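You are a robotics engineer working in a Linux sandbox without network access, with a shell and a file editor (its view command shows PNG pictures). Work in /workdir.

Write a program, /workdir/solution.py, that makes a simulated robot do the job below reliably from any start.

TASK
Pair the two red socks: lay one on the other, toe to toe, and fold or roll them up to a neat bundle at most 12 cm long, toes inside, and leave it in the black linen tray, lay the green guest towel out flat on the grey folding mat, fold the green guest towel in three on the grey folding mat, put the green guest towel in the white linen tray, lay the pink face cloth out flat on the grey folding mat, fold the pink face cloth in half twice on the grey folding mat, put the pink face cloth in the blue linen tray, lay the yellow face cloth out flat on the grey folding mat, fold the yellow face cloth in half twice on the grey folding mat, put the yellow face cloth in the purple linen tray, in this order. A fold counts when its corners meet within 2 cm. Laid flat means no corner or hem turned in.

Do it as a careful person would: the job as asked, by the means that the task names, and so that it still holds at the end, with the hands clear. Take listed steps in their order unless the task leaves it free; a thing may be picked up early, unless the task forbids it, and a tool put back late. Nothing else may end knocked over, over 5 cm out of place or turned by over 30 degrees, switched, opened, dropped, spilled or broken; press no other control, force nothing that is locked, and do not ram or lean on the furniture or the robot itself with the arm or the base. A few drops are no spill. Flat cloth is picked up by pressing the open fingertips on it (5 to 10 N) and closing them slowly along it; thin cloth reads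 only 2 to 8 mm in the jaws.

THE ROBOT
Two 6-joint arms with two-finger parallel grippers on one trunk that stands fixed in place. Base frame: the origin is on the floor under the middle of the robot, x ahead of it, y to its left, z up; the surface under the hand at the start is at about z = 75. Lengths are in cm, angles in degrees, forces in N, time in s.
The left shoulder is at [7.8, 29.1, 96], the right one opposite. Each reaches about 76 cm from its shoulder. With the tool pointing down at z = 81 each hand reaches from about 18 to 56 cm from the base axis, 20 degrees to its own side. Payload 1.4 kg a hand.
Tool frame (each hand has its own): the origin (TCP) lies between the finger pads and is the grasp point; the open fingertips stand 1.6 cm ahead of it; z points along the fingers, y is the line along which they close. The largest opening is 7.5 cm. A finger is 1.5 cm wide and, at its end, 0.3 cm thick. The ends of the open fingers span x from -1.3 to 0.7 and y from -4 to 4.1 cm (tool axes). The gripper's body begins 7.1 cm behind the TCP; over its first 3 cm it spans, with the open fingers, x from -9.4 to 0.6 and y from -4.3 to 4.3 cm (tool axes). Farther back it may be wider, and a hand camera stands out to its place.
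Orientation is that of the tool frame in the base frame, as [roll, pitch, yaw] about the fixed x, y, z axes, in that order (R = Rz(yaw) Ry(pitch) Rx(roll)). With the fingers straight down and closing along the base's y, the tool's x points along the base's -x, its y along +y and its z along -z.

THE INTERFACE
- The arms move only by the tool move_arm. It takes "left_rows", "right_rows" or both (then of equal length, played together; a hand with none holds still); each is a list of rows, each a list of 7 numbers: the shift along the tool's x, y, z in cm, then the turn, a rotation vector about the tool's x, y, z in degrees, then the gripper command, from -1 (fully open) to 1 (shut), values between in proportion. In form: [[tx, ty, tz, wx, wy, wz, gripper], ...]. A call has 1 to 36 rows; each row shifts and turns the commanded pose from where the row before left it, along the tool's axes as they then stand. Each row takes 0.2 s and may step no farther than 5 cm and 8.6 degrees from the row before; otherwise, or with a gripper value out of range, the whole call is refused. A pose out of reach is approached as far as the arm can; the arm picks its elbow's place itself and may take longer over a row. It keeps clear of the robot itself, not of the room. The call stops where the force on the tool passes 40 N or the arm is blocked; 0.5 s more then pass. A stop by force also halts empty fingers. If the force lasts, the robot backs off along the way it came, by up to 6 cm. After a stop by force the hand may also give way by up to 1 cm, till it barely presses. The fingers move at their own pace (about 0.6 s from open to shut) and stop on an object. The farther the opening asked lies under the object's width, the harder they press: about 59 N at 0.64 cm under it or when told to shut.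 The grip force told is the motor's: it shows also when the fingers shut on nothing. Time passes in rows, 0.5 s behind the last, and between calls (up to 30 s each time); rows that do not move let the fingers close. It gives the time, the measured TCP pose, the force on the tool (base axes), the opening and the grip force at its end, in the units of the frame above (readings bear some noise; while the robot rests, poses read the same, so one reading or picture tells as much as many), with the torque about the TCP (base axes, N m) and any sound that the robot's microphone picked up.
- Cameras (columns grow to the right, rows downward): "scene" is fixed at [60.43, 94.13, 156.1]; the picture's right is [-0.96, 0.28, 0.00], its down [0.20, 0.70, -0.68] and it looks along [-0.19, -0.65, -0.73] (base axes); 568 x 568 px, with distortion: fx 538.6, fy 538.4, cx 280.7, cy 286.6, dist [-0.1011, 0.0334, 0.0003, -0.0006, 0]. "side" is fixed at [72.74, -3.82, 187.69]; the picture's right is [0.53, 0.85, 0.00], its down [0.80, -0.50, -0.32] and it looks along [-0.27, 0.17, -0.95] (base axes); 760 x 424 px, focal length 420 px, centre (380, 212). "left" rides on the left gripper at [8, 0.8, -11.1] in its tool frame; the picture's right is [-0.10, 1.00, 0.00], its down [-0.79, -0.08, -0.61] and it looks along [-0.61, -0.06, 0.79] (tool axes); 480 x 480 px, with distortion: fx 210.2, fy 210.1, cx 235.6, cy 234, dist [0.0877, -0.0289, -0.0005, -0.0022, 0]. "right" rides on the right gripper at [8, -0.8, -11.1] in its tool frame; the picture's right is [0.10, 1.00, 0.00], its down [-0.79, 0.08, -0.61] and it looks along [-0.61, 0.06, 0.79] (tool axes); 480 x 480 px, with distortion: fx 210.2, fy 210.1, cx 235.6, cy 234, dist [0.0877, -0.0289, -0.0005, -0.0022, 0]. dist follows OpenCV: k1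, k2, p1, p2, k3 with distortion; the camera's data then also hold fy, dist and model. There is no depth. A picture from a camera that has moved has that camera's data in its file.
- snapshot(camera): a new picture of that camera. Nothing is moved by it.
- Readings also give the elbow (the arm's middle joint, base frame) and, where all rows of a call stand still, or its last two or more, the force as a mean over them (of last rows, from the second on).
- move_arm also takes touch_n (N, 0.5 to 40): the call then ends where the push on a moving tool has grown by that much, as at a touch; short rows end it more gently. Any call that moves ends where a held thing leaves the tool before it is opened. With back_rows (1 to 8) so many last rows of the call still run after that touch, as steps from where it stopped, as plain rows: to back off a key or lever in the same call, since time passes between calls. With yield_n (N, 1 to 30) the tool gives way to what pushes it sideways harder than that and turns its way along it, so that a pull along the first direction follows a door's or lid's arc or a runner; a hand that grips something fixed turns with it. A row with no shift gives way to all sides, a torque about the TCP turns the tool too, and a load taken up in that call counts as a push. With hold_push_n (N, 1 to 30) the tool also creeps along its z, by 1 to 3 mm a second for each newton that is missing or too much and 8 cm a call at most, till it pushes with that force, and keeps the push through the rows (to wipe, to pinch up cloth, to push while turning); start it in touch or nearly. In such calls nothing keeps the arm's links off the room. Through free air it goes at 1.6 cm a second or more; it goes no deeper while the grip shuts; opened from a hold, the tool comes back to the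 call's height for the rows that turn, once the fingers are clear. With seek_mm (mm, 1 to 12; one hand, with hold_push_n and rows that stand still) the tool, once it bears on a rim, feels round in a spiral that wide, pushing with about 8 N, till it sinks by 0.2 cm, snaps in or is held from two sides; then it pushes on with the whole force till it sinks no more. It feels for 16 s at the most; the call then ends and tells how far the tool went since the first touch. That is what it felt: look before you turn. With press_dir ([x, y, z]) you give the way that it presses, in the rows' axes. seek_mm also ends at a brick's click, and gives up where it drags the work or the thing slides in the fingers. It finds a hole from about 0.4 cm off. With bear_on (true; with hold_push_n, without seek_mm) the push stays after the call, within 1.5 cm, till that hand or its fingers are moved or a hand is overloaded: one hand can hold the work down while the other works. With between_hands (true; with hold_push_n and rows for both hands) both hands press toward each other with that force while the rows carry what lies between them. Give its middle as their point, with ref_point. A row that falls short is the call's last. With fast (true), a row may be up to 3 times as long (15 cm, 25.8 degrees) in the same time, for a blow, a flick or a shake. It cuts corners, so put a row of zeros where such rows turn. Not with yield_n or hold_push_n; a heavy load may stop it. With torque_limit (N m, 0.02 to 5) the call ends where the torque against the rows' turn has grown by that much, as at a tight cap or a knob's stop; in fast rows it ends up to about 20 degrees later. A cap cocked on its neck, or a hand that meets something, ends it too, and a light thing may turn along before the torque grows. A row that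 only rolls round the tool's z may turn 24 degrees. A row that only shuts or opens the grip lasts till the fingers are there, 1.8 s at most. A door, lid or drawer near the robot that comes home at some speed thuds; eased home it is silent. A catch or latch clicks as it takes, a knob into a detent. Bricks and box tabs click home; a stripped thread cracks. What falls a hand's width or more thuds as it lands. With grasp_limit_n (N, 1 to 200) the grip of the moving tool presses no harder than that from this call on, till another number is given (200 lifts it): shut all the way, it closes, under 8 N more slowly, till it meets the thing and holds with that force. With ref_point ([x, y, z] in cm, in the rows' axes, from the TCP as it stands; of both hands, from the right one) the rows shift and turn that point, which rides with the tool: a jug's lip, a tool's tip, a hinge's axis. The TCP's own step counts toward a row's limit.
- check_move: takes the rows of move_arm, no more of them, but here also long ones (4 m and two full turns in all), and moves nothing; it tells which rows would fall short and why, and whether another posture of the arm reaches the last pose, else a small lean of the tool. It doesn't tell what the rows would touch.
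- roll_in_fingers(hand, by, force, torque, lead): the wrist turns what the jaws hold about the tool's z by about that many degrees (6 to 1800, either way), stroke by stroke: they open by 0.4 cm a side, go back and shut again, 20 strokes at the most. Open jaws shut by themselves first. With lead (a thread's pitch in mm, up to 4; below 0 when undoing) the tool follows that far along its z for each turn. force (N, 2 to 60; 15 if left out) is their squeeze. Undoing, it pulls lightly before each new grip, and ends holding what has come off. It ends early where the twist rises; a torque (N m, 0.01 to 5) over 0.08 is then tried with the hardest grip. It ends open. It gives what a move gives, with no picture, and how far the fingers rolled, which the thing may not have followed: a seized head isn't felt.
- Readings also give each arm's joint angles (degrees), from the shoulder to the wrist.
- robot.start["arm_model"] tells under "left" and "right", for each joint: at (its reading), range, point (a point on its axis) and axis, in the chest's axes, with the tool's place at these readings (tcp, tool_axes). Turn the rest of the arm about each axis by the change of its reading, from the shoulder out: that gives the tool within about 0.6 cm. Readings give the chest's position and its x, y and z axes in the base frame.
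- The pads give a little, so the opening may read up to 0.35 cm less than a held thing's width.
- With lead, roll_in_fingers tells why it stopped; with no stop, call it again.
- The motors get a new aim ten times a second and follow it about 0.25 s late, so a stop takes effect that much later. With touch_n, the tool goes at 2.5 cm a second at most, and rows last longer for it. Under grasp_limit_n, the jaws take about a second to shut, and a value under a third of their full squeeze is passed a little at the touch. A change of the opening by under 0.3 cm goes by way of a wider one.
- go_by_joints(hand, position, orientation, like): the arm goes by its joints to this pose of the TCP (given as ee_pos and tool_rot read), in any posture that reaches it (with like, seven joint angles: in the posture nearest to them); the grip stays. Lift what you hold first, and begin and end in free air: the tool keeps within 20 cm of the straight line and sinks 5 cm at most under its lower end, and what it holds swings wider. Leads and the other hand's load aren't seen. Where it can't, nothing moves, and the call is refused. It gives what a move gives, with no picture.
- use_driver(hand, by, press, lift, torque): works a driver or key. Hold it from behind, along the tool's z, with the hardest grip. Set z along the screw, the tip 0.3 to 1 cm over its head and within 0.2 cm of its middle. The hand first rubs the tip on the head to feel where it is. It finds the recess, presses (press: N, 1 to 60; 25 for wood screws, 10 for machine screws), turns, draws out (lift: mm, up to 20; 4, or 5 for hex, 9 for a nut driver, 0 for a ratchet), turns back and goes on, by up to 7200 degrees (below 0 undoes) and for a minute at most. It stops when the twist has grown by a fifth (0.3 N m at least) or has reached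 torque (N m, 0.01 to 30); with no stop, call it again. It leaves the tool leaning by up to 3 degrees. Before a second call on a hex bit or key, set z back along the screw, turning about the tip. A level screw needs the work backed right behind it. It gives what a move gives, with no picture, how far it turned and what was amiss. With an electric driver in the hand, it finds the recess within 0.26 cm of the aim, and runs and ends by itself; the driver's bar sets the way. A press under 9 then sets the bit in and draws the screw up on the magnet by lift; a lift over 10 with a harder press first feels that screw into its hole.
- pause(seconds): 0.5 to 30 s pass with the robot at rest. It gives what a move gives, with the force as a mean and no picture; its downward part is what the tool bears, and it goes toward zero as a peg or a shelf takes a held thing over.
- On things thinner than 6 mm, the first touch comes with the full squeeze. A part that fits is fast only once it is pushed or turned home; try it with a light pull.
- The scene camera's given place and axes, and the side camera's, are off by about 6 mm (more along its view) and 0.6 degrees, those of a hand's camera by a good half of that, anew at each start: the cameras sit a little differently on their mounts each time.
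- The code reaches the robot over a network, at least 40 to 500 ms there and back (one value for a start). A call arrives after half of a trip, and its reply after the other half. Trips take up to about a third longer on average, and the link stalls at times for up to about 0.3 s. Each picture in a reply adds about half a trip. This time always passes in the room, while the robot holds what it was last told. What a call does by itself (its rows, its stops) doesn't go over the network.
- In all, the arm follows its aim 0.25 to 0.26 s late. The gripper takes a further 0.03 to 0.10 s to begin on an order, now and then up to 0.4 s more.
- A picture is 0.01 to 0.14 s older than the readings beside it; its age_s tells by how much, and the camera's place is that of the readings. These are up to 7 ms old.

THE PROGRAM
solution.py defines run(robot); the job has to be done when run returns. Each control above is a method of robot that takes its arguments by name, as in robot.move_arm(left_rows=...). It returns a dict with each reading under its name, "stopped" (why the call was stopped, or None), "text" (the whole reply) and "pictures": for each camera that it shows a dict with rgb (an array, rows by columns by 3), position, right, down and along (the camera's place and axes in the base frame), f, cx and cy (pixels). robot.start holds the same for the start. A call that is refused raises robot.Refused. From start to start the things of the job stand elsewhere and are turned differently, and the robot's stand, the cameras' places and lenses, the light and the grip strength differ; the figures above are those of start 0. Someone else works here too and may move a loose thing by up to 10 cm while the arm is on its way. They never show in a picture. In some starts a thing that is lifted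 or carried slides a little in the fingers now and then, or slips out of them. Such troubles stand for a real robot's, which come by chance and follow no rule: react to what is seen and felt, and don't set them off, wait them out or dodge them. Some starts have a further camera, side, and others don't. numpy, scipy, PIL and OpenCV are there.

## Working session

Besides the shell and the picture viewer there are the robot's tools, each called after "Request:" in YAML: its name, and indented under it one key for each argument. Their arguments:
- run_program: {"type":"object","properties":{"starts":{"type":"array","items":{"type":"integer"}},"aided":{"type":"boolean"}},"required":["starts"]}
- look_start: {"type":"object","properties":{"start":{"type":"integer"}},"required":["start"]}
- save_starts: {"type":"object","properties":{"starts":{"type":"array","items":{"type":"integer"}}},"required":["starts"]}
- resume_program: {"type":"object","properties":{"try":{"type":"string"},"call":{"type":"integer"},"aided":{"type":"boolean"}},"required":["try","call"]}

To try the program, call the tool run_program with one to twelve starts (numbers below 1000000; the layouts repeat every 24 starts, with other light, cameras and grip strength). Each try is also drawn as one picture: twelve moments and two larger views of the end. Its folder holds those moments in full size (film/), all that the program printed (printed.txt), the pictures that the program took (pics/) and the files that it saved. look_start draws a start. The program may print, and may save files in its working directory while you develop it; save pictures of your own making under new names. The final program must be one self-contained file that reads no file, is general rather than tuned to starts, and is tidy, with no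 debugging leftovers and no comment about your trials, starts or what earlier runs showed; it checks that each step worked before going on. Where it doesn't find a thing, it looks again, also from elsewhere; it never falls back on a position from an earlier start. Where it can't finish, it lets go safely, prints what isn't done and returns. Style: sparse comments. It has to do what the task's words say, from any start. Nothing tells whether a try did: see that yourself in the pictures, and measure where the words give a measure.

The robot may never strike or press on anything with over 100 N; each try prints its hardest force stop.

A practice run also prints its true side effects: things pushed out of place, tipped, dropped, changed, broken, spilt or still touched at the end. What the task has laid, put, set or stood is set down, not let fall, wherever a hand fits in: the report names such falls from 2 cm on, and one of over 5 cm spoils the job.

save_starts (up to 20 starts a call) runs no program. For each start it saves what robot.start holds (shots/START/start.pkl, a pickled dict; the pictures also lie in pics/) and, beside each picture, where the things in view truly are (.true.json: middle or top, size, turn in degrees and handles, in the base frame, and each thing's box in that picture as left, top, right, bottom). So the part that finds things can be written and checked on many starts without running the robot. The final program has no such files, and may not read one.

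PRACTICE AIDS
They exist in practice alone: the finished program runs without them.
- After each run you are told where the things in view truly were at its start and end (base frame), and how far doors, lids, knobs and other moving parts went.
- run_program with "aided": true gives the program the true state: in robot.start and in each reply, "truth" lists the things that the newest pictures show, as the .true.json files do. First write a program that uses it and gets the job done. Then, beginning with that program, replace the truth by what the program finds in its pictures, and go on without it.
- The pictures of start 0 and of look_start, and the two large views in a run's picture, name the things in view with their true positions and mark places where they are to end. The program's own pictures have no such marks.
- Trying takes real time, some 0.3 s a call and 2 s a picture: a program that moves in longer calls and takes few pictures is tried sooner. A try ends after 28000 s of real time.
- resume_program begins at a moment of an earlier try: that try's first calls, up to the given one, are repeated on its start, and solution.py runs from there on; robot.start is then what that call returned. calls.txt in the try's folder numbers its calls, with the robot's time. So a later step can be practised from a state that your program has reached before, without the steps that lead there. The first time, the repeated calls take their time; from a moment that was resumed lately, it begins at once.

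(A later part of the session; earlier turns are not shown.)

```bash
cd /workdir; cat src/e_see.py src/g_cloth.py
```

```text
# ---------------------------------------------------------------- shapes

CLOTH_Z = 75.7
STEP = 0.25  # spacing of an outline's points


def cross(a, b):
    return a[..., 0] * b[..., 1] - a[..., 1] * b[..., 0]


def line_through(pts):
    mid = pts.mean(0)
    along = np.linalg.svd(pts - mid, full_matrices=False)[2][0]
    return mid, along * (1 if along @ (pts[-1] - pts[0]) >= 0 else -1)


def meeting(a, b):
    return a[0] + a[1] * cross(b[0] - a[0], b[1]) / (cross(a[1], b[1]) + 1e-9)


def likeness(ch, colour):
    """1 at the colour, -1 at any other; cloth says nothing about the mat or tray under it."""
    own = TINT_TABLE[TINT_NAMES.index("grey" if colour in GREYS else colour)]
    ways = [own - t for t in TINT_TABLE if (t != own).any()]
    like = np.clip(np.min([1 + (ch[..., :2] - own) @ w * (2 / (w @ w)) for w in ways], 0), -1, 1)
    if colour in GREYS:
        like = np.minimum(like, np.interp(ch[..., 2], *GREYS[colour]))
    if colour in CLOTH_COLOURS:
        return like
    return like * ~np.isin(nearest_tint(ch)[0], [TINT_NAMES.index(name) for name in CLOTH_COLOURS])


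class Patch:
    """A square of the table from above: over 0 where it has the colour, under 0 where not, 0 where unseen."""

    def __init__(self, views, colour, centre, half, z=CLOTH_Z, cell=0.2):
        self.origin, self.cell, self.views, self.colour, self.z = centre - half, cell, views, colour, z
        grid = raised(self.origin + cell * np.indices((round(2 * half / cell) + 1,) * 2).transpose(1, 2, 0), z)
        total, shade, weight = np.zeros((3,) + grid.shape[:2])
        for view in views:
            uv = view.project(grid)
            ch = sample(view.ch, uv)
            w = (sample(view.free, uv) > 0.99) * (view.K[0, 0] * (view.pos[2] - z) / ((grid - view.pos) ** 2).sum(-1)) ** 6
            total, shade, weight = total + w * likeness(ch, colour), shade + w * ch[..., 2], weight + w
        self.seen = weight > 0
        self.value, self.shade = ((a / np.maximum(weight, 1e-12)).astype(np.float32) for a in (total, shade))

    def at(self, pts, layer=None):
        return sample(self.value if layer is None else layer, ((pts - self.origin) / self.cell)[..., ::-1])

    def outlines(self, least=12.0):
        """The pieces of that colour, largest first."""
        disc = cv2.getStructuringElement(cv2.MORPH_ELLIPSE, (3, 3))
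        mask = cv2.morphologyEx((cv2.GaussianBlur(self.value, (0, 0), 0.6) > 0.02).astype(np.uint8), cv2.MORPH_OPEN, disc)
        labels, count = ndimage.label(mask)
        sizes = np.bincount(labels.ravel())[1:] * self.cell ** 2
        return [Outline(self, ndimage.binary_fill_holes(labels == k + 1)) for k in np.argsort(-sizes) if sizes[k] > least]

    def fit_rectangle(self, size, yaws, middle=0.15):
        """Score up to 1, centre and yaw of the rectangle whose border parts the colour best from the rest."""
        n, best = math.ceil((math.hypot(*size) / 2 + 2) / self.cell), (-2.0,)
        grid = self.cell * (np.indices((2 * n + 1,) * 2).transpose(1, 2, 0) - n)
        for yaw in yaws:
            out = (np.abs(grid @ rot([0, 0, yaw])[:2, :2]) - np.divide(size, 2)).max(-1)
            kernel = np.interp(out, (-2.5, -1.5, -0.2, 0.2, 1.2, 2.0), (middle, 1, 1, -1, -1, 0)).astype(np.float32)
            score = cv2.filter2D(self.value, -1, kernel / np.abs(kernel).sum(), borderType=cv2.BORDER_CONSTANT)
            place = self.origin + self.cell * np.array(np.unravel_index(score.argmax(), score.shape))
            best = max(best, (float(score.max()), place, yaw), key=lambda b: b[0])
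        return best

    def shift_to(self, close, point, radius=4.5, reach=3.0):
        """How far what lies around `point` has moved in a closer look, and how much is then left unexplained."""
        around = np.mgrid[-radius:radius + 0.1:0.3, -radius:radius + 0.1:0.3].reshape(2, -1).T
        around = around[np.linalg.norm(around, axis=1) < radius] + point
        shifts = np.mgrid[-reach:reach + 0.01:0.15, -reach:reach + 0.01:0.15].reshape(2, -1).T
        now, before = np.clip(2 * close.at(around), -1, 1), np.clip(2 * self.at(around - shifts[:, None]), -1, 1)
        off = (np.abs(now) * (now - before) ** 2).sum(1) / (4 * np.abs(now).sum() + 1e-6)
        k = (off + 0.006 * (shifts ** 2).sum(1)).argmin()
        return shifts[k], off[k]


class Corner:
    """A point where an outline turns sharply outward."""

    def __init__(self, outline, i):
        P = np.roll(outline.pts, -i, 0)
        lines = [line_through(side) for side in (P[-3:-13:-1], P[3:13])]
        apex = meeting(*lines)
        self.point = P[0] + (apex - P[0]) * min(1.0, 0.3 / (norm(apex - P[0]) + 1e-6))
        self.out = heading(lines[1][1]) + (heading(lines[0][1]) - heading(lines[1][1])) % 360 / 2 + 180
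        self.angle = (heading(P[-6] - P[0]) - heading(P[6] - P[0])) % 360
        self.run = min(STEP * int(np.argmax(np.r_[np.abs(cross(way[3:60] - mid, along)) > 0.5, True]))
                       for way, (mid, along) in zip((P[::-1], P), lines))
        near = outline.cells[np.linalg.norm(outline.cells - self.point, axis=1) < 3.5]
        near = near[outline.distance(near) > 0.4]
        self.ripple = float(outline.patch.at(near, outline.patch.shade).std()) if len(near) > 6 else 0.3

    def chance(self, expected):
        """Of being one of the cloth's own corners: those are sharp, smooth, straight-sided and where they were left."""
        off = min((norm(self.point - p) for p in expected), default=99.0)
        odds = (3.06 * math.exp(-(off / 3) ** 2) - 1.75 * np.clip(self.angle - 92, 0, 70) / 20
                - 0.87 * math.log(self.ripple + 0.02) + 1.06 * math.log(self.run + 1) - 1.7)
        return 1 / (1 + math.exp(-odds))


class Outline:
    """The border of a piece, counter-clockwise."""

    def __init__(self, patch, mask):
        self.patch, self.cells = patch, patch.origin + patch.cell * np.argwhere(mask)
        self.area, self.centre = len(self.cells) * patch.cell ** 2, self.cells.mean(0)
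        hidden = np.pad(~patch.seen, 1, constant_values=True)
        self.hidden = patch.origin + patch.cell * np.argwhere(mask & ndimage.binary_dilation(hidden, iterations=2)[1:-1, 1:-1])
        ring = max(cv2.findContours(mask.astype(np.uint8), cv2.RETR_EXTERNAL, cv2.CHAIN_APPROX_NONE)[0], key=len)
        ring = ndimage.gaussian_filter1d(patch.origin + patch.cell * ring[:, 0, ::-1], 1.0, axis=0, mode="wrap")
        ring = ring[::1 if cross(ring, np.roll(ring, -1, 0)).sum() > 0 else -1]
        ring = np.r_[ring, ring[:1]]
        run = np.r_[0, np.cumsum(np.linalg.norm(np.diff(ring, axis=0), axis=1))]
        marks = np.linspace(0, run[-1], max(48, round(run[-1] / STEP)), endpoint=False)
        self.pts = np.stack([np.interp(marks, run, ring[:, k]) for k in range(2)], 1)

    def corners(self):
        P, turn = self.pts, 0
        for k in (4, 9):
            a, b = P - np.roll(P, k, 0), np.roll(P, -k, 0) - P
            turn = turn + np.degrees(np.arctan2(cross(a, b), (a * b).sum(1))) / 2
        peaks = np.flatnonzero((turn == ndimage.maximum_filter1d(turn, 13, mode="wrap")) & (turn > 30))
        return [Corner(self, i) for i in peaks]

    def distance(self, pts):
        return np.linalg.norm(np.asarray(pts)[..., None, :] - self.pts, axis=-1).min(-1)

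    def length(self):
        return max(cv2.minAreaRect(self.pts.astype(np.float32))[1])

    def quad(self):
        """The four straight sides that fit best, as corners counter-clockwise."""
        (x, y), size, yaw = cv2.minAreaRect(self.pts.astype(np.float32))
        corners = rectangle(vec(x, y), yaw, size)
        for reach in (2.0, 0.7):
            lines = []
            for a, b in zip(corners, np.roll(corners, -1, 0)):
                along, rel = unit(b - a), self.pts - a
                t = rel @ along / (norm(b - a) + 1e-6)
                near = (t > 0.08) & (t < 0.92) & (np.abs(cross(along, rel)) < reach)
                line = line_through(self.pts[near][np.argsort(t[near])]) if near.sum() > 0.4 * norm(b - a) / STEP > 2 else None
                lines.append(line or (a, along))
            corners = np.array([meeting(lines[k - 1], lines[k]) for k in range(4)])
        return corners

    def misfit(self, corners):
        """How far the outline strays from a polygon."""
        return float(self.distance(np.linspace(corners, np.roll(corners, -1, 0), 25, endpoint=False)).max())


def sides(corners):
    return np.linalg.norm(np.roll(corners, -1, 0) - corners, axis=1)


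def outward(corners):
    """The outward normal of each side."""
    return (np.roll(corners, -1, 0) - corners)[:, ::-1] * [1, -1] / sides(corners)[:, None]


def side_facing(corners, way):
    return int((outward(corners) @ way).argmax())


def off_square(corners, size):
    """How far a quad's sides and diagonals are from those of a rectangle of that size."""
    lengths = min(np.abs(np.roll(sides(corners), k) - np.tile(size, 2)).max() for k in (0, 1))
    return max(lengths, abs(norm(corners[0] - corners[2]) - norm(corners[1] - corners[3])) / 2)


class Sock:
    """A flat sock: the middles of toe, bend and cuff, and the ways that foot and leg point."""

    def __init__(self, outline):
        self.outline, P, cells = outline, outline.pts, outline.cells
        span = np.linalg.norm(P[:, None] - P, axis=-1)
        i, j = np.unravel_index(span.argmax(), span.shape)
        chord, mid = unit(P[j] - P[i]), (P[i] + P[j]) / 2

        def beyond(point, way):
            t = (cells - point) @ way
            return cells[t > min(2.8, np.quantile(t, 0.8))]

        limbs = [beyond(mid, s * chord) for s in (1, -1)]
        for _ in range(2):
            lines = [line_through(limb) for limb in limbs]
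            lines = [(m, way * np.sign(way @ (m - mid))) for m, way in lines]
            self.bend = meeting(*lines) if abs(cross(lines[0][1], lines[1][1])) > 0.25 else outline.centre
            limbs = [beyond(self.bend, way) for _, way in lines]
        ends = []
        for limb, (m, way) in zip(limbs, lines):
            t = (limb - m) @ way
            last = limb[t > t.max() - 3].mean(0)
            ends.append(((t > t.max() - 1.3).sum(), last + way * (t.max() - (last - m) @ way), way))
        (_, self.toe, self.foot), (_, self.cuff, self.leg) = sorted(ends, key=lambda e: e[0])
        self.length = norm(self.toe - self.bend) + norm(self.cuff - self.bend)


class Tray:
    def __init__(self, colour, size):
        self.colour, self.size, self.centre, self.yaw = colour, size, None, 0.0

    def locate(self, views, centre, half):
        """Score, centre and yaw; only the tray's footprint has its colour at the heights of both rim and table."""
        rim, foot = (Patch(views, self.colour, centre, half, z, 0.5 if half > 40 else 0.25) for z in (RIM_Z, TABLE_Z + 0.3))
        rim.value = np.minimum(rim.value, foot.value)
        rim.value[:max(0, round((PLATE[0] - rim.origin[0]) / rim.cell))] = 0
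        yaw = rim.fit_rectangle(self.size, range(-90, 90, 6) if self.size[0] != self.size[1] else range(-45, 45, 6))[2]
        return rim.fit_rectangle(self.size, yaw + np.arange(-4, 5.0))

    def update(self, views, least=0.3):
        """Looks for the tray around its last place; False if it isn't seen there."""
        score, *place = self.locate(views, self.centre, max(self.size) / 2 + 13)
        if score > least:
            self.centre, self.yaw = place
        return score > least

    def corners(self, grow=0.0):
        return rectangle(self.centre, self.yaw, np.add(self.size, 2 * grow))

    def beyond(self, pts):
        """How far points lie outside the rim; below 0 inside."""
        return (np.abs((pts - self.centre) @ rot([0, 0, self.yaw])[:2, :2]) - np.divide(self.size, 2)).max(-1)
# ---------------------------------------------------------------- laying out

CORNER_BITE = 3.0  # from a corner's tip to the inner finger


class Linen:
    def __init__(self, colour, kind, size, tray):
        self.colour, self.name, self.size, self.tray = colour, f"{colour} {kind}", size, tray
        self.diagonal = math.hypot(*size)


class Spreader(Hands):
    """Opens crumpled cloth and lays it flat on the mat."""

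    def corner_spot(self, corner, give, **more):
        bite = CORNER_BITE + 0.8 * self.misses(corner.point)
        return Spot(corner.point - bite * toward(corner.out), corner.out, give, bite + 0.6, **more)

    def pair_spots(self, left, right):
        """Spots for two corners, with the turn that brings each to point outward when the cloth is laid."""
        spots, turn = {}, wrap(self.world.x[2] + 90 - heading(left.point - right.point))
        for h, c in zip(HANDS, (left, right)):
            out = wrap(SIDE[h] * (c.out + turn) - 90) + 90
            twist = SIDE[h] * ((125 if out > 60 else -55) - out)
            spots[h] = self.corner_spot(c, 40, ends=self.on_mat(0, 12 * SIDE[h]), turn=turn + twist)
        return spots

    def any_hold(self, outline, bound_for=None):
        """Grips for one hand wherever the piece can be reached."""
        inner = outline.cells[::max(1, len(outline.cells) // 40)]
        spots = [Spot(p, heading(p - outline.centre), 90, 4.5, 2, 0.0) for p in inner[outline.distance(inner) > 1.0]]
        hands = [h for h in HANDS if bound_for is None or norm(bound_for - arm_base(h)) < 62] or HANDS
        plans = [(*self.plan_pinch({h: s}), s.point) for s in spots for h in hands]
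        cost, grips, _ = min(plans, key=lambda p: p[0] + 3 * self.misses(p[2]) - norm(p[2] - outline.centre) / 10,
                             default=(BLOCKED, None, None))
        if cost >= BLOCKED:
            raise Failed(f"can't reach the {outline.patch.colour} cloth")
        return grips

    def next_hold(self, linen, outline, expected, spent, pairs):
        """The grips, for one hand or two, that promise to open the cloth most; `spent` places were just held together."""
        (long, short), options = linen.size, []
        rated = [(c, c.chance(expected) * 0.5 ** self.misses(c.point)) for c in outline.corners()]
        self.robot.oracle(linen, rated, expected)  #DEV
        for i, (a, chance) in enumerate(rated):
            worth = 0.12 * chance + 0.001 * norm(a.point - outline.centre) * 0.5 ** self.misses(a.point)
            options += [(worth, {h: self.corner_spot(a, 60)}) for h in HANDS]
            for b, its_chance in rated[:i * pairs]:
                d = norm(a.point - b.point)
                on_edge = outline.distance(np.linspace(a.point, b.point, 12)).max() < 2.5
                worth = 0.3 if d > long + 1.5 else 1.0 if d > long - 4 and on_edge else 0.45 if d > short + 1.5 else 0.35
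                if long > short + 5 and d < short + 1.5:
                    worth = 0.05 if on_edge and d > short - 4 else 0.2
                if all(any(norm(c.point - p) < 4 for p in spent) for c in (a, b)):
                    worth *= 0.3
                if d > 12:
                    options += [(worth * chance * its_chance, self.pair_spots(*pair)) for pair in ((a, b), (b, a))]
        best = (0.003, None)
        for worth, spots in sorted(options, key=lambda o: -o[0]):
            if worth <= best[0]:
                break
            cost, grips = self.plan_pinch(spots)
            if len(spots) == 2:
                cost += (wrap(heading(spots["left"].point - spots["right"].point) - 90) / 70) ** 2
            if cost < BLOCKED:
                best = max(best, (worth / (1 + 0.08 * cost + (cost / 5) ** 4), grips), key=lambda o: o[0])
        return best[1] or self.any_hold(outline)

    def drape(self, grips, length, lanes=(0, -3, 3), ways=range(0, 360, 15)):
        """Lets cloth hang from one hand and lays it on the mat, trailing. Returns where its two ends should be."""
        (hand, grip), = grips.items()
        best = (1e9,)
        for way, share, x, y in itertools.product(ways, (1.0, 0.85, 0.7), lanes, (-8, -4, 0, 4, 8)):
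            half = toward(way) * share * (length - 2) / 2
            ends = self.on_mat(x, y) + np.array([-half, half])
            own = np.linalg.norm(ends - arm_base(hand), axis=1)
            both = np.linalg.norm(ends[np.argsort(-ends[:, 1])] - [arm_base(h) for h in HANDS], axis=1)
            beyond = np.r_[self.overhang(ends) + 1, own - 55, 24 - own, both - 52, 23 - ends[:, 0], 2 * (5 - self.tray_room(ends))]
            cost = (np.maximum(beyond, 0).sum() + 14 * (1 - share) + 3 * toward(way)[0] ** 2 + abs(x - lanes[0]) / 3
                    + norm(ends[0] - grip.tip[:2]) / 40)
            best = min(best, (cost, way, ends), key=lambda o: o[0])
        _, way, (tail, head) = best
        facing = heading(head - arm_base(hand)) + wrap(way + 90 - heading(head - arm_base(hand)), 180)
        top = at(tail - 2 * toward(way), MAT_Z + length - 1)
        up = spaced([grip.tip, grip.tip + 5 * UP, at(grip.tip + 0.2 * (top - grip.tip), MAT_Z + 18), top])
        down = spaced([top, at(head - 2 * toward(way), MAT_Z + 2.5), at(head, MAT_Z + 1.2)])
        twist = wrap(facing - heading(head - arm_base(hand))) - wrap(grip.yaw - heading(grip.tip[:2] - arm_base(hand)))
        frames = [tool_frame(heading(p[:2] - arm_base(hand)) + wrap(grip.yaw - heading(grip.tip[:2] - arm_base(hand))) + t * twist)
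                  for p, t in zip(up, np.linspace(0, 1, len(up)))]
        self.carry({hand: list(zip(up + down, frames + [tool_frame(facing)] * len(down)))}, 4.5)
        self.let_go(grips)
        return [head + 2 * toward(way), tail]

    def berth(self, span, depth):
        """Where on the mat to set down the middle between two hands that hold the near edge."""
        room = max(0.0, (MAT_SIZE[1] - span) / 2 - 3.7)
        x, y = (5.3 if span > 30 else 4.0) - depth / 2, np.clip(-self.world.x[1], -room, room)
        while y > -room - 1.7 and self.tray_room(self.on_mat(x, y + span / 2)) < 5.3:
            y -= 0.25
        return at(self.on_mat(x, y), MAT_Z + 0.9)

    def abreast(self, grips, middles, spans, shares=1):
        """Paths for two hands, by the points between them, their distance and the share of the turn made."""
        angle = heading(grips["left"].tip - grips["right"].tip)
        turn, (spans, shares) = wrap(self.world.x[2] + 90 - angle), (np.broadcast_to(a, len(middles)) for a in (spans, shares))
        return {h: [(m + at(toward(angle + t * turn), 0) * s * SIDE[h] / 2, grips[h].turned(t))
                    for m, s, t in zip(middles, spans, shares)] for h in HANDS}

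    def hoist(self, grips, top, span):
        """Lifts cloth with both hands till it hangs across the robot's front."""
        start = (grips["left"].tip + grips["right"].tip) / 2
        up = spaced([start, start + 4 * UP, at(start + 0.3 * (top - start), MAT_Z + 16), top], 6)
        self.carry(self.abreast(grips, up, span, np.linspace(0, 1, len(up))), 4.0)

    def spread(self, grips, width, depth):
        """Lifts cloth by two corners, draws it taut and lays it down trailing. Returns where those corners lie."""
        span, behind = norm(grips["left"].tip - grips["right"].tip) - 1.0, at(toward(self.world.x[2]), 0)
        top = self.berth(max(span, width - 4), depth) + behind * (depth + 0.5) + UP * (depth - 0.5)
        self.hoist(grips, top, span)
        if self.holding(HANDS):
            self.carry(self.abreast(grips, [top] * 3, np.linspace(span, math.hypot(width, depth) - 2, 4)[1:]), 1.0, touch_n=5.0)
            span = norm(self.tip("left") - self.tip("right")) - 0.8
        self.robot.say("taut", span, self.gap("left"), self.gap("right"))  #DEV
        span = min(span, MAT_SIZE[1] - 6.5)
        end = self.berth(max(span, width - 4), depth)
        self.carry(self.abreast(grips, [top] + spaced([top, end + 3 * behind + 1.5 * UP, end], 6), span))
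        held = [self.tip(h)[:2] + toward(self.world.x[2] + 125 * SIDE[h]) * 2 for h in HANDS if self.holding([h])]
        self.let_go(HANDS, 2.4, {h: toward(self.world.x[2] + 145 * SIDE[h]) * self.robot.vary("comb", 0.0, 2.6) for h in HANDS})
        return held

    def clear_mat(self):
        """Moves aside other linen that has strayed onto the mat. False if there is none."""
        for patch in self.other_cloth:
            for piece in patch.outlines(30):
                if (self.overhang(piece.cells) < -1).sum() * patch.cell ** 2 > 12:
                    piece = self.survey(patch.colour, piece.pts)[0]
                    place = min((self.on_mat(*p) for p in ((0, -34), (27, -20), (27, 6))), key=lambda p: norm(p - piece.centre))
                    grips = self.any_hold(piece, place)
                    self.robot.say("clear", patch.colour, piece.centre, place)  #DEV
                    if self.pinch(piece, grips):
                        (h, grip), = grips.items()
                        way = spaced([grip.tip, grip.tip + 24 * UP, at(place, MAT_Z + 24), at(place, MAT_Z + 5)])
                        self.carry({h: [(p, grip.turned(0)) for p in way]})
                        self.let_go(grips)
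                    return True
        return False

    def lies_flat(self, linen, outline, slack):
        quad = outline.quad()
        self.robot.note("flat", linen, outline)  #DEV
        return (outline.misfit(quad) < 0.98 + slack and off_square(quad, linen.size) < 1.5 + 2 * slack
                and self.overhang(quad).max() < 1.5)

    def lay_out(self, linen, afresh):
        """Brings the linen flat onto the mat, `afresh` even if it seems to lie so, and returns its outline."""
        expected, spent, two_handed, around = [], [], 0, self.world.mat(shrink=3) if afresh else None
        for turn in range(30):
            outline = self.survey(linen.colour, around)[0]
            around = outline.pts
            if turn % 4 < 2 and self.overhang(outline.centre) < 0 and self.clear_mat():
                continue
            if not afresh and self.lies_flat(linen, outline, np.interp(turn, (6, 24), (0, 0.5))):
                return outline
            self.robot.fresh()  #DEV
            grips = self.next_hold(linen, outline, expected, spent, two_handed < 4 + 4 * (outline.area > 0.88 * np.prod(linen.size)))
            self.robot.say("hold", *[x for h, g in grips.items() for x in (h, g.spot.point, g.out, g.spot.turn)])  #DEV
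            if self.pinch(outline, grips):
                two_handed, afresh, around = (two_handed + 1) * (len(grips) == 2), False, self.world.mat(shrink=3)
                expected = self.spread(grips, *linen.size) if two_handed else self.drape(grips, linen.diagonal)
                spent = expected if two_handed else []
        raise Failed(f"the {linen.name} won't lie flat")
```

```bash
cd /workdir; cat src/f_hands.py src/j_job.py
```

```text
# ---------------------------------------------------------------- handling cloth

HOVER = 4.0
EMPTY_GAP = 0.09
FINGER_EDGES = np.array([(0.7, 0.3, 0), (-1.3, 0.3, 0), (0.7, 1.1, -2.7), (-2.6, 1.1, -2.7)])  # at its tip and at a rim's height
TRAY_SIZES = {"black": (16.0, 16.0), "white": (30.0, 17.2), "blue": (15.8, 15.8), "purple": (15.8, 15.8)}


def spaced(points, step=7.0):
    """The polyline after its first point, with no leg longer than `step`."""
    return [p for a, b in zip(points, points[1:]) for p in np.linspace(a, b, math.ceil(norm(b - a) / step + 1e-6) + 1)[1:]]


def cheapest(plans):
    return min(plans, key=lambda plan: plan[0])


class Spot:
    """Where to pinch: one finger lands on `point`, on so many layers, the other `opening` farther toward the heading
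    `out`, which may be missed by `give` degrees. The cloth there is to go to `ends`, turned by `turn`, and flipped if
    `over`. The outer finger dips by `dip` degrees, to get under the cloth's edge."""

    def __init__(self, point, out, give, opening, layers=1, dip=4.0, ends=None, turn=0.0, over=False):
        self.point, self.out, self.give, self.opening, self.dip = point, out, give, opening, dip
        self.layers = layers  #DEV
        self.ends, self.turn, self.over = point if ends is None else ends, turn, over
        self.gap, self.drop = opening / math.cos(math.radians(dip)), opening / 2 * math.tan(math.radians(dip))
        self.height = max(self.drop, 0.45 * layers - 0.1 - self.drop)

    def spin(self, out):
        """How far a hand that closed along `out` has to turn."""
        return self.turn - (out - self.out) * (2 if self.over else 1)

    def choices(self, hand, crowding):
        """Fingertip places, axes, costs and closing headings."""
        off, side, lean = (a.ravel() for a in np.meshgrid(
            np.linspace(-self.give, self.give, 2 * math.ceil(self.give / 12) + 1), (90, -90),
            (0, 7, -7, 14, -14, 21, -21, 27, 32, 37, 41)))
        out = self.out + off
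        yaw, ways = out + side, np.c_[np.cos(np.radians(out)), np.sin(np.radians(out))]
        tips, Rs = raised(self.point + ways * self.opening / 2, MAT_Z + self.height), tipped(-ways, self.dip) @ tool_frame(yaw, lean)
        fingers = np.concatenate([(FINGER_EDGES + (0, self.gap / 2, 0)) * (1, s, 1) for s in (1, -1)])
        twist = wrap(yaw - heading(self.point - arm_base(hand)))
        later = twist + self.spin(out) + heading(self.point - arm_base(hand)) - heading(self.ends - arm_base(hand))
        cost = (0.5 * (off / max(self.give, 12)) ** 2 + (lean / 35) ** 2 + (twist / 200) ** 2
                + (np.maximum(np.abs(later) - 95, 0) / 40) ** 2 + crowding((tips[:, None] + fingers @ Rs.swapaxes(1, 2))[..., :2]))
        return tips, Rs, cost, out


class Grip:
    """How a hand takes hold of a spot."""

    def __init__(self, spot, tip, axes, out):
        self.spot, self.tip, self.axes, self.out = spot, tip, axes, out
        self.ends, self.yaw = spot.ends, heading(-perp(axes[:2, 1]))

    def turned(self, share):
        """Upright axes after that share of the turn that the spot asks for."""
        return tool_frame(self.yaw + share * self.spot.spin(self.out))


class Hands(Rig):
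    """Looks at cloth and trays, pinches cloth and lets it go."""

    def __init__(self, robot):
        super().__init__(robot)
        self.trays = {colour: Tray(colour, size) for colour, size in TRAY_SIZES.items()}
        self.looks, self.other_cloth, self.missed, self.doubts = {h: 0 for h in HANDS}, [], [], 0

    def on_mat(self, x, y):
        return self.world.x[:2] + toward(self.world.x[2]) * x + toward(self.world.x[2] + 90) * y

    def overhang(self, pts):
        rel = (pts - self.world.x[:2]) @ rot([0, 0, self.world.x[2]])[:2, :2]
        return (np.abs(rel) - np.array(MAT_SIZE) / 2).max(-1)

    def found_trays(self):
        return [tray for tray in self.trays.values() if tray.centre is not None]

    def tray_room(self, pts):
        return np.min([np.full(pts.shape[:-1], 99.0)] + [tray.beyond(pts) for tray in self.found_trays()], 0)

    def crowding(self, fingers):
        """The cost of putting fingers down, for many sets of points on them."""
        room = self.tray_room(fingers)
        cost = BLOCKED * ((room.min(1) < 0.6) & (room.max(1) > -1.1))
        for patch in self.other_cloth:
            cost = cost + 8.0 * (patch.at(fingers, cv2.dilate(patch.value, np.ones((5, 5)))) > 0.3).any(1)
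        return cost

    # looking

    def get_bearings(self):
        """Finds the mat, which the cameras are set by, and the trays."""
        pictures = self.robot.start["pictures"]
        if self.world.find_mat([self.mask_arms(View("scene", pictures["scene"]))]) < 0.25:
            self.travel({})
            pictures = {name: self.robot.snapshot(camera=name)["pictures"][name] for name in ("scene",) + HANDS}
            if self.world.find_mat([self.mask_arms(View(*item)) for item in pictures.items()]) < 0.12:
                raise Failed("can't find the grey folding mat")
        views = [self.view_of(name, pictures[name], tips=name in HANDS) for name in ("scene",) + HANDS]
        for tray in self.trays.values():
            self.spot_tray(tray, views[:1])

    def viewpoint(self, pts):
        """The hand and pose that show these places best."""
        yaw, lean, z = (a.ravel() for a in np.meshgrid(np.arange(-150, 151, 15.0), (0, 6, 12, 19, 27, 36), (104, 101, 97)))
        Rs, ahead = tool_frame(yaw, lean), np.c_[np.cos(np.radians(yaw)), np.sin(np.radians(yaw))]
        camera = Rs @ vec(8, 0, -11.1 - TIP)
        near, far = ((z - TIP + camera[:, 2] - MAT_Z) * np.tan(np.radians(lean + a)) for a in (-7, 28))
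        across = ahead[:, ::-1] * [-1, 1]
        u, v = ahead @ pts.T, across @ pts.T
        place = (ahead * (u.max(1) + u.min(1) - near - far)[:, None] + across * (v.max(1) + v.min(1))[:, None]) / 2
        tips = np.c_[place - camera[:, :2], z - TIP]
        cost = 0.25 * np.maximum(np.ptp(u, axis=1) - (far - near), 0) + (lean / 20) ** 2 + (104 - z) / 20
        options = []
        for h in HANDS:
            turn = np.degrees(np.arccos(np.clip(((Rs * self.aim(h)[1]).sum((1, 2)) - 1) / 2, -1, 1)))
            effort = turn / 300 + np.linalg.norm(tips - self.aim(h)[0], axis=1) / 120
            total, chosen = self.choose({h: (tips, Rs, cost + effort)})
            options.append((total, h, tip_pose(tips[chosen[h]], Rs[chosen[h]])))
        return min(options, key=lambda o: o[0])[1:]

    def view_over(self, pts):
        hand, pose = self.viewpoint(pts)
        self.travel({hand: pose})
        self.looks[hand] += 1
        return self.look(hand, tips=self.looks[hand] < 3 and self.gap(hand) > 7.3)

    def sweep(self):
        """Ever more views of the table: the fixed camera's, then those of the hands from above."""
        views = [self.look("scene")]
        yield views
        for shift in ((0, 0), (26, 18), (26, -18), (0, -34), (0, 42), (30, 40)):
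            views.append(self.view_over(rectangle(self.on_mat(*shift), 0, (26, 36))))
            yield views

    def spot_tray(self, tray, views):
        score, *place = tray.locate(views, self.on_mat(12, 25), 42)
        if score > 0.2:
            tray.centre, tray.yaw = place
        return score > 0.2

    def find_tray(self, colour):
        tray, views = self.trays[colour], self.sweep()
        while True:
            for _ in range(2 * (tray.centre is not None)):
                before, view = tray.centre, self.view_over(tray.corners(3))
                seen = tray.update([view])
                self.robot.keep("tray", [view]); self.robot.say("tray", colour, seen, tray.centre, tray.yaw, self.robot.tray_error(tray))  #DEV
                if not seen:
                    break
                if norm(tray.centre - before) < 5:
                    return tray
            if not any(self.spot_tray(tray, more) for more in views):
                raise Failed(f"can't find the {colour} linen tray")

    def search(self, colour):
        """Pieces of that colour anywhere on the table."""
        middle = self.on_mat(8, 8)
        for views in self.sweep():
            found = [o for o in Patch(views, colour, middle, 58, CLOTH_Z + 1, 0.5).outlines(20)
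                     if 12 < o.centre[0] < 82 and o.centre[1] < middle[1] + 52]
            if found:
                return found
        raise Failed(f"can't find anything {colour}")

    def survey(self, colour, around=None, z=CLOTH_Z):
        """Whole outlines of the pieces of that colour, looked for first around the given places."""
        for attempt in range(3):
            if around is None or attempt:
                found = self.search(colour)
                around = np.concatenate([o.pts for o in found if o.area > 0.3 * found[0].area])
            views, centre, focus = [], (around.max(0) + around.min(0)) / 2, around
            for _ in range(3):
                views.append(self.view_over(focus))
                found = Patch(views, colour, centre, 40, z).outlines()
                found = [o for o in found if o.area > 0.25 * found[0].area and o.distance(around).min() < 20]
                hidden = [o.hidden for o in found if len(o.hidden) > 3]
                if not hidden:
                    break
                focus = np.concatenate([h + d for h in hidden for d in rectangle(vec(0, 0), 0, (10, 10))])
            if found:
                self.other_cloth = [Patch(views, c, centre, 40, CLOTH_Z, 0.5) for c in CLOTH_COLOURS if c != colour]
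                for tray in self.found_trays():
                    if tray.beyond(found[0].pts).min() < 8:
                        tray.update(views, 0.4)
                self.robot.keep(colour, views, found)  #DEV
                return found
        raise Failed(f"can't get a look at anything {colour}")

    # pinching

    def misses(self, point):
        return sum(norm(point - p) < 4.5 for p in self.missed)

    def plan_pinch(self, spots):
        """The cost, and each hand's grip."""
        choices = {h: spot.choices(h, self.crowding) for h, spot in spots.items()}
        cost, chosen = self.choose({h: c[:3] for h, c in choices.items()}, rise=HOVER)
        return cost, {h: Grip(spots[h], choices[h][0][i], choices[h][1][i], choices[h][3][i]) for h, i in chosen.items()}

    def reach_down(self, outline, grips, hover):
        """Sets the open fingers down after a close look at each spot. False if the cloth has moved or they are stopped."""
        if self.travel({h: tip_pose(g.tip + hover * UP, g.axes) for h, g in grips.items()}):
            self.missed += [g.spot.point for g in grips.values()]
            return False
        downs, patch = {}, outline.patch
        for h, g in grips.items():
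            close = Patch([self.look(h, own=False)], patch.colour, g.tip[:2], 8, patch.z)
            shift, off = patch.shift_to(close, g.tip[:2])
            self.robot.keep("close", close.views); self.robot.say("close", h, shift, off, "yaw/lean", g.yaw, math.degrees(math.acos(min(1, -g.axes[2, 2]))))  #DEV
            if off > 0.15 or norm(shift) > 2.7:
                shift, self.doubts = 0 * shift, self.doubts + 1
                if self.doubts < 3:
                    return False
            self.command[h], g.ends = self.reading(h), g.spot.ends + shift * g.spot.over
            downs[h] = [(*tip_pose(g.tip + at(shift, hover * t), g.axes), jaws(g.spot.gap)) for t in (0.75, 0.47, 0.2, 0)]
        self.doubts = 0
        if self.play(downs):
            self.missed += [g.spot.point for g in grips.values()]
            self.let_go(grips)
            return False
        self.robot.say("down", *[x for h in grips for x in (self.tip(h), self.force(h))])  #DEV
        return True

    def bear_down(self, tracks, push, **options):
        """Plays tracks that press on the cloth, and notes where that has left the hands."""
        why = self.play(tracks, hold_push_n=push, **options)
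        for h in tracks:
            p = self.reading(h)[0]
            self.command[h] = at((p + self.command[h][0]) / 2, p[2] - 0.4), self.command[h][1]
        return why

    def pinch(self, outline, grips, hover=HOVER):
        """Takes the grips; the outer finger sweeps the edge up against the inner one. False, with open hands, if missed."""
        if not self.reach_down(outline, grips, hover):
            return False
        tracks, shares = {}, np.r_[0, 0, 0, 0, np.linspace(0.2, 1, 5), 1, 1, 1]
        for h, g in grips.items():
            (p, R), grip = self.aim(h), self.grip[h]
            anchor = self.robot.vary("anchor", 0.0, 0.6, 1.0, 1.3) if g.spot.dip > 6 else self.robot.vary("anchor1", 0.0, 0.8) * (g.spot.dip > 0)
            sweep = at(-toward(g.out) * anchor * g.spot.opening / 2, -g.spot.drop)
            tracks[h] = [(p + sweep * a, R, grip + (SHUT - grip) * b) for a, b in zip(shares[1:], shares)]
        why = self.bear_down(tracks, self.robot.vary("push", 4.0, 7.0), grasp_limit_n=self.robot.vary("squeeze", 8.0, 14.0))
        for h, g in grips.items():
            g.tip = self.tip(h)
        self.robot.pinched(grips)  #DEV
        if not why and self.holding(grips):
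            self.missed = []
            return True
        self.missed += [g.spot.point for h, g in grips.items() if why or not self.holding([h])]
        self.let_go(grips)
        return False

    def stroke(self, outline, point, shift, layers, push, across=None, opening=2.0):
        """Presses both fingertips on the top layer and slides it by `shift`."""
        across = perp(unit(shift)) if across is None else across
        spot = Spot(point - across * opening / 2, heading(across), 24, opening, layers, 0.0)
        cost, grips = cheapest([self.plan_pinch({h: spot}) for h in HANDS])
        if cost < BLOCKED and self.reach_down(outline, grips, HOVER + 1):
            steps = np.r_[0, 0, np.linspace(0, 1, 2 + math.ceil(norm(shift) / 0.4)), 1]
            self.bear_down({h: [(self.aim(h)[0] + at(shift, 0) * t, self.aim(h)[1], self.grip[h]) for t in steps] for h in grips}, push)
            self.robot.say("stroked", *[x for h in grips for x in (self.tip(h), self.force(h))])  #DEV
            self.let_go(grips, 0.0)

    def holding(self, hands):
        return all(self.grip[h] > 0.9 and self.gap(h) > EMPTY_GAP for h in hands)

    def let_go(self, hands, opening=3.0, away=None, rise=5.0):
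        """Opens the fingers, draws each hand `away` level with the cloth, and lifts it."""
        paths, grips = {}, {}
        for h in hands:
            (p, R), shift = self.aim(h), away[h] if away else vec(0, 0)
            paths[h] = [(p + TIP * R[:, 2] + at(shift * a, rise * b), R) for a, b in ((0.5, 0), (1, 0.06), (1, 0.3), (1, 0.65), (1, 1))]
            grips[h] = min(self.grip[h], jaws(opening + self.gap(h) * (self.grip[h] > 0.9)))
        ways = self.route(paths)[1]
        self.play({h: [(*pose, grips[h]) for pose in [self.aim(h)] * 2 + ways[h]] for h in hands}, onward=2)

    def stand_down(self):
        """Sets down whatever is still held and takes the hands out of the way."""
        for h in HANDS:
            if self.holding([h]):
                tip, place = self.tip(h), self.on_mat(0, 12 * SIDE[h])
                way = [tip, at(tip, max(tip[2], CRUISE_Z)), at(place, CRUISE_Z), at(place, MAT_Z + 3)]
                way = way if self.overhang(tip[:2]) > 0 else [tip, at(tip, MAT_Z + 3)]
                self.go(self.route({h: [(p, self.aim(h)[1]) for p in spaced(way)]})[1], 2.0, onward=4)
            if self.grip[h] > 0.9 or self.tip(h)[2] < CRUISE_Z - 5:
                self.let_go([h], 7.0)
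        self.travel({})
# ---------------------------------------------------------------- the job

LINENS = (Linen("green", "guest towel", (39.3, 25.2), "white"), Linen("pink", "face cloth", (24.5, 24.5), "blue"),
          Linen("yellow", "face cloth", (24.5, 24.5), "purple"))


def run(robot):
    valet = Valet(robot)
    steps = [("pairing the red socks and leaving them in the black tray", valet.do_socks)]
    steps += [(f"folding the {linen.name} and putting it in the {linen.tray} tray", functools.partial(valet.do_linen, linen))
              for linen in LINENS]
    try:
        valet.get_bearings()
        while steps:
            steps[0][1]()
            steps.pop(0)
    except (Failed, Upset, robot.Refused) as trouble:
        print(f"Stopped: {trouble}. Not done: {'; '.join(name for name, _ in steps)}.")
    valet.stand_down()
```

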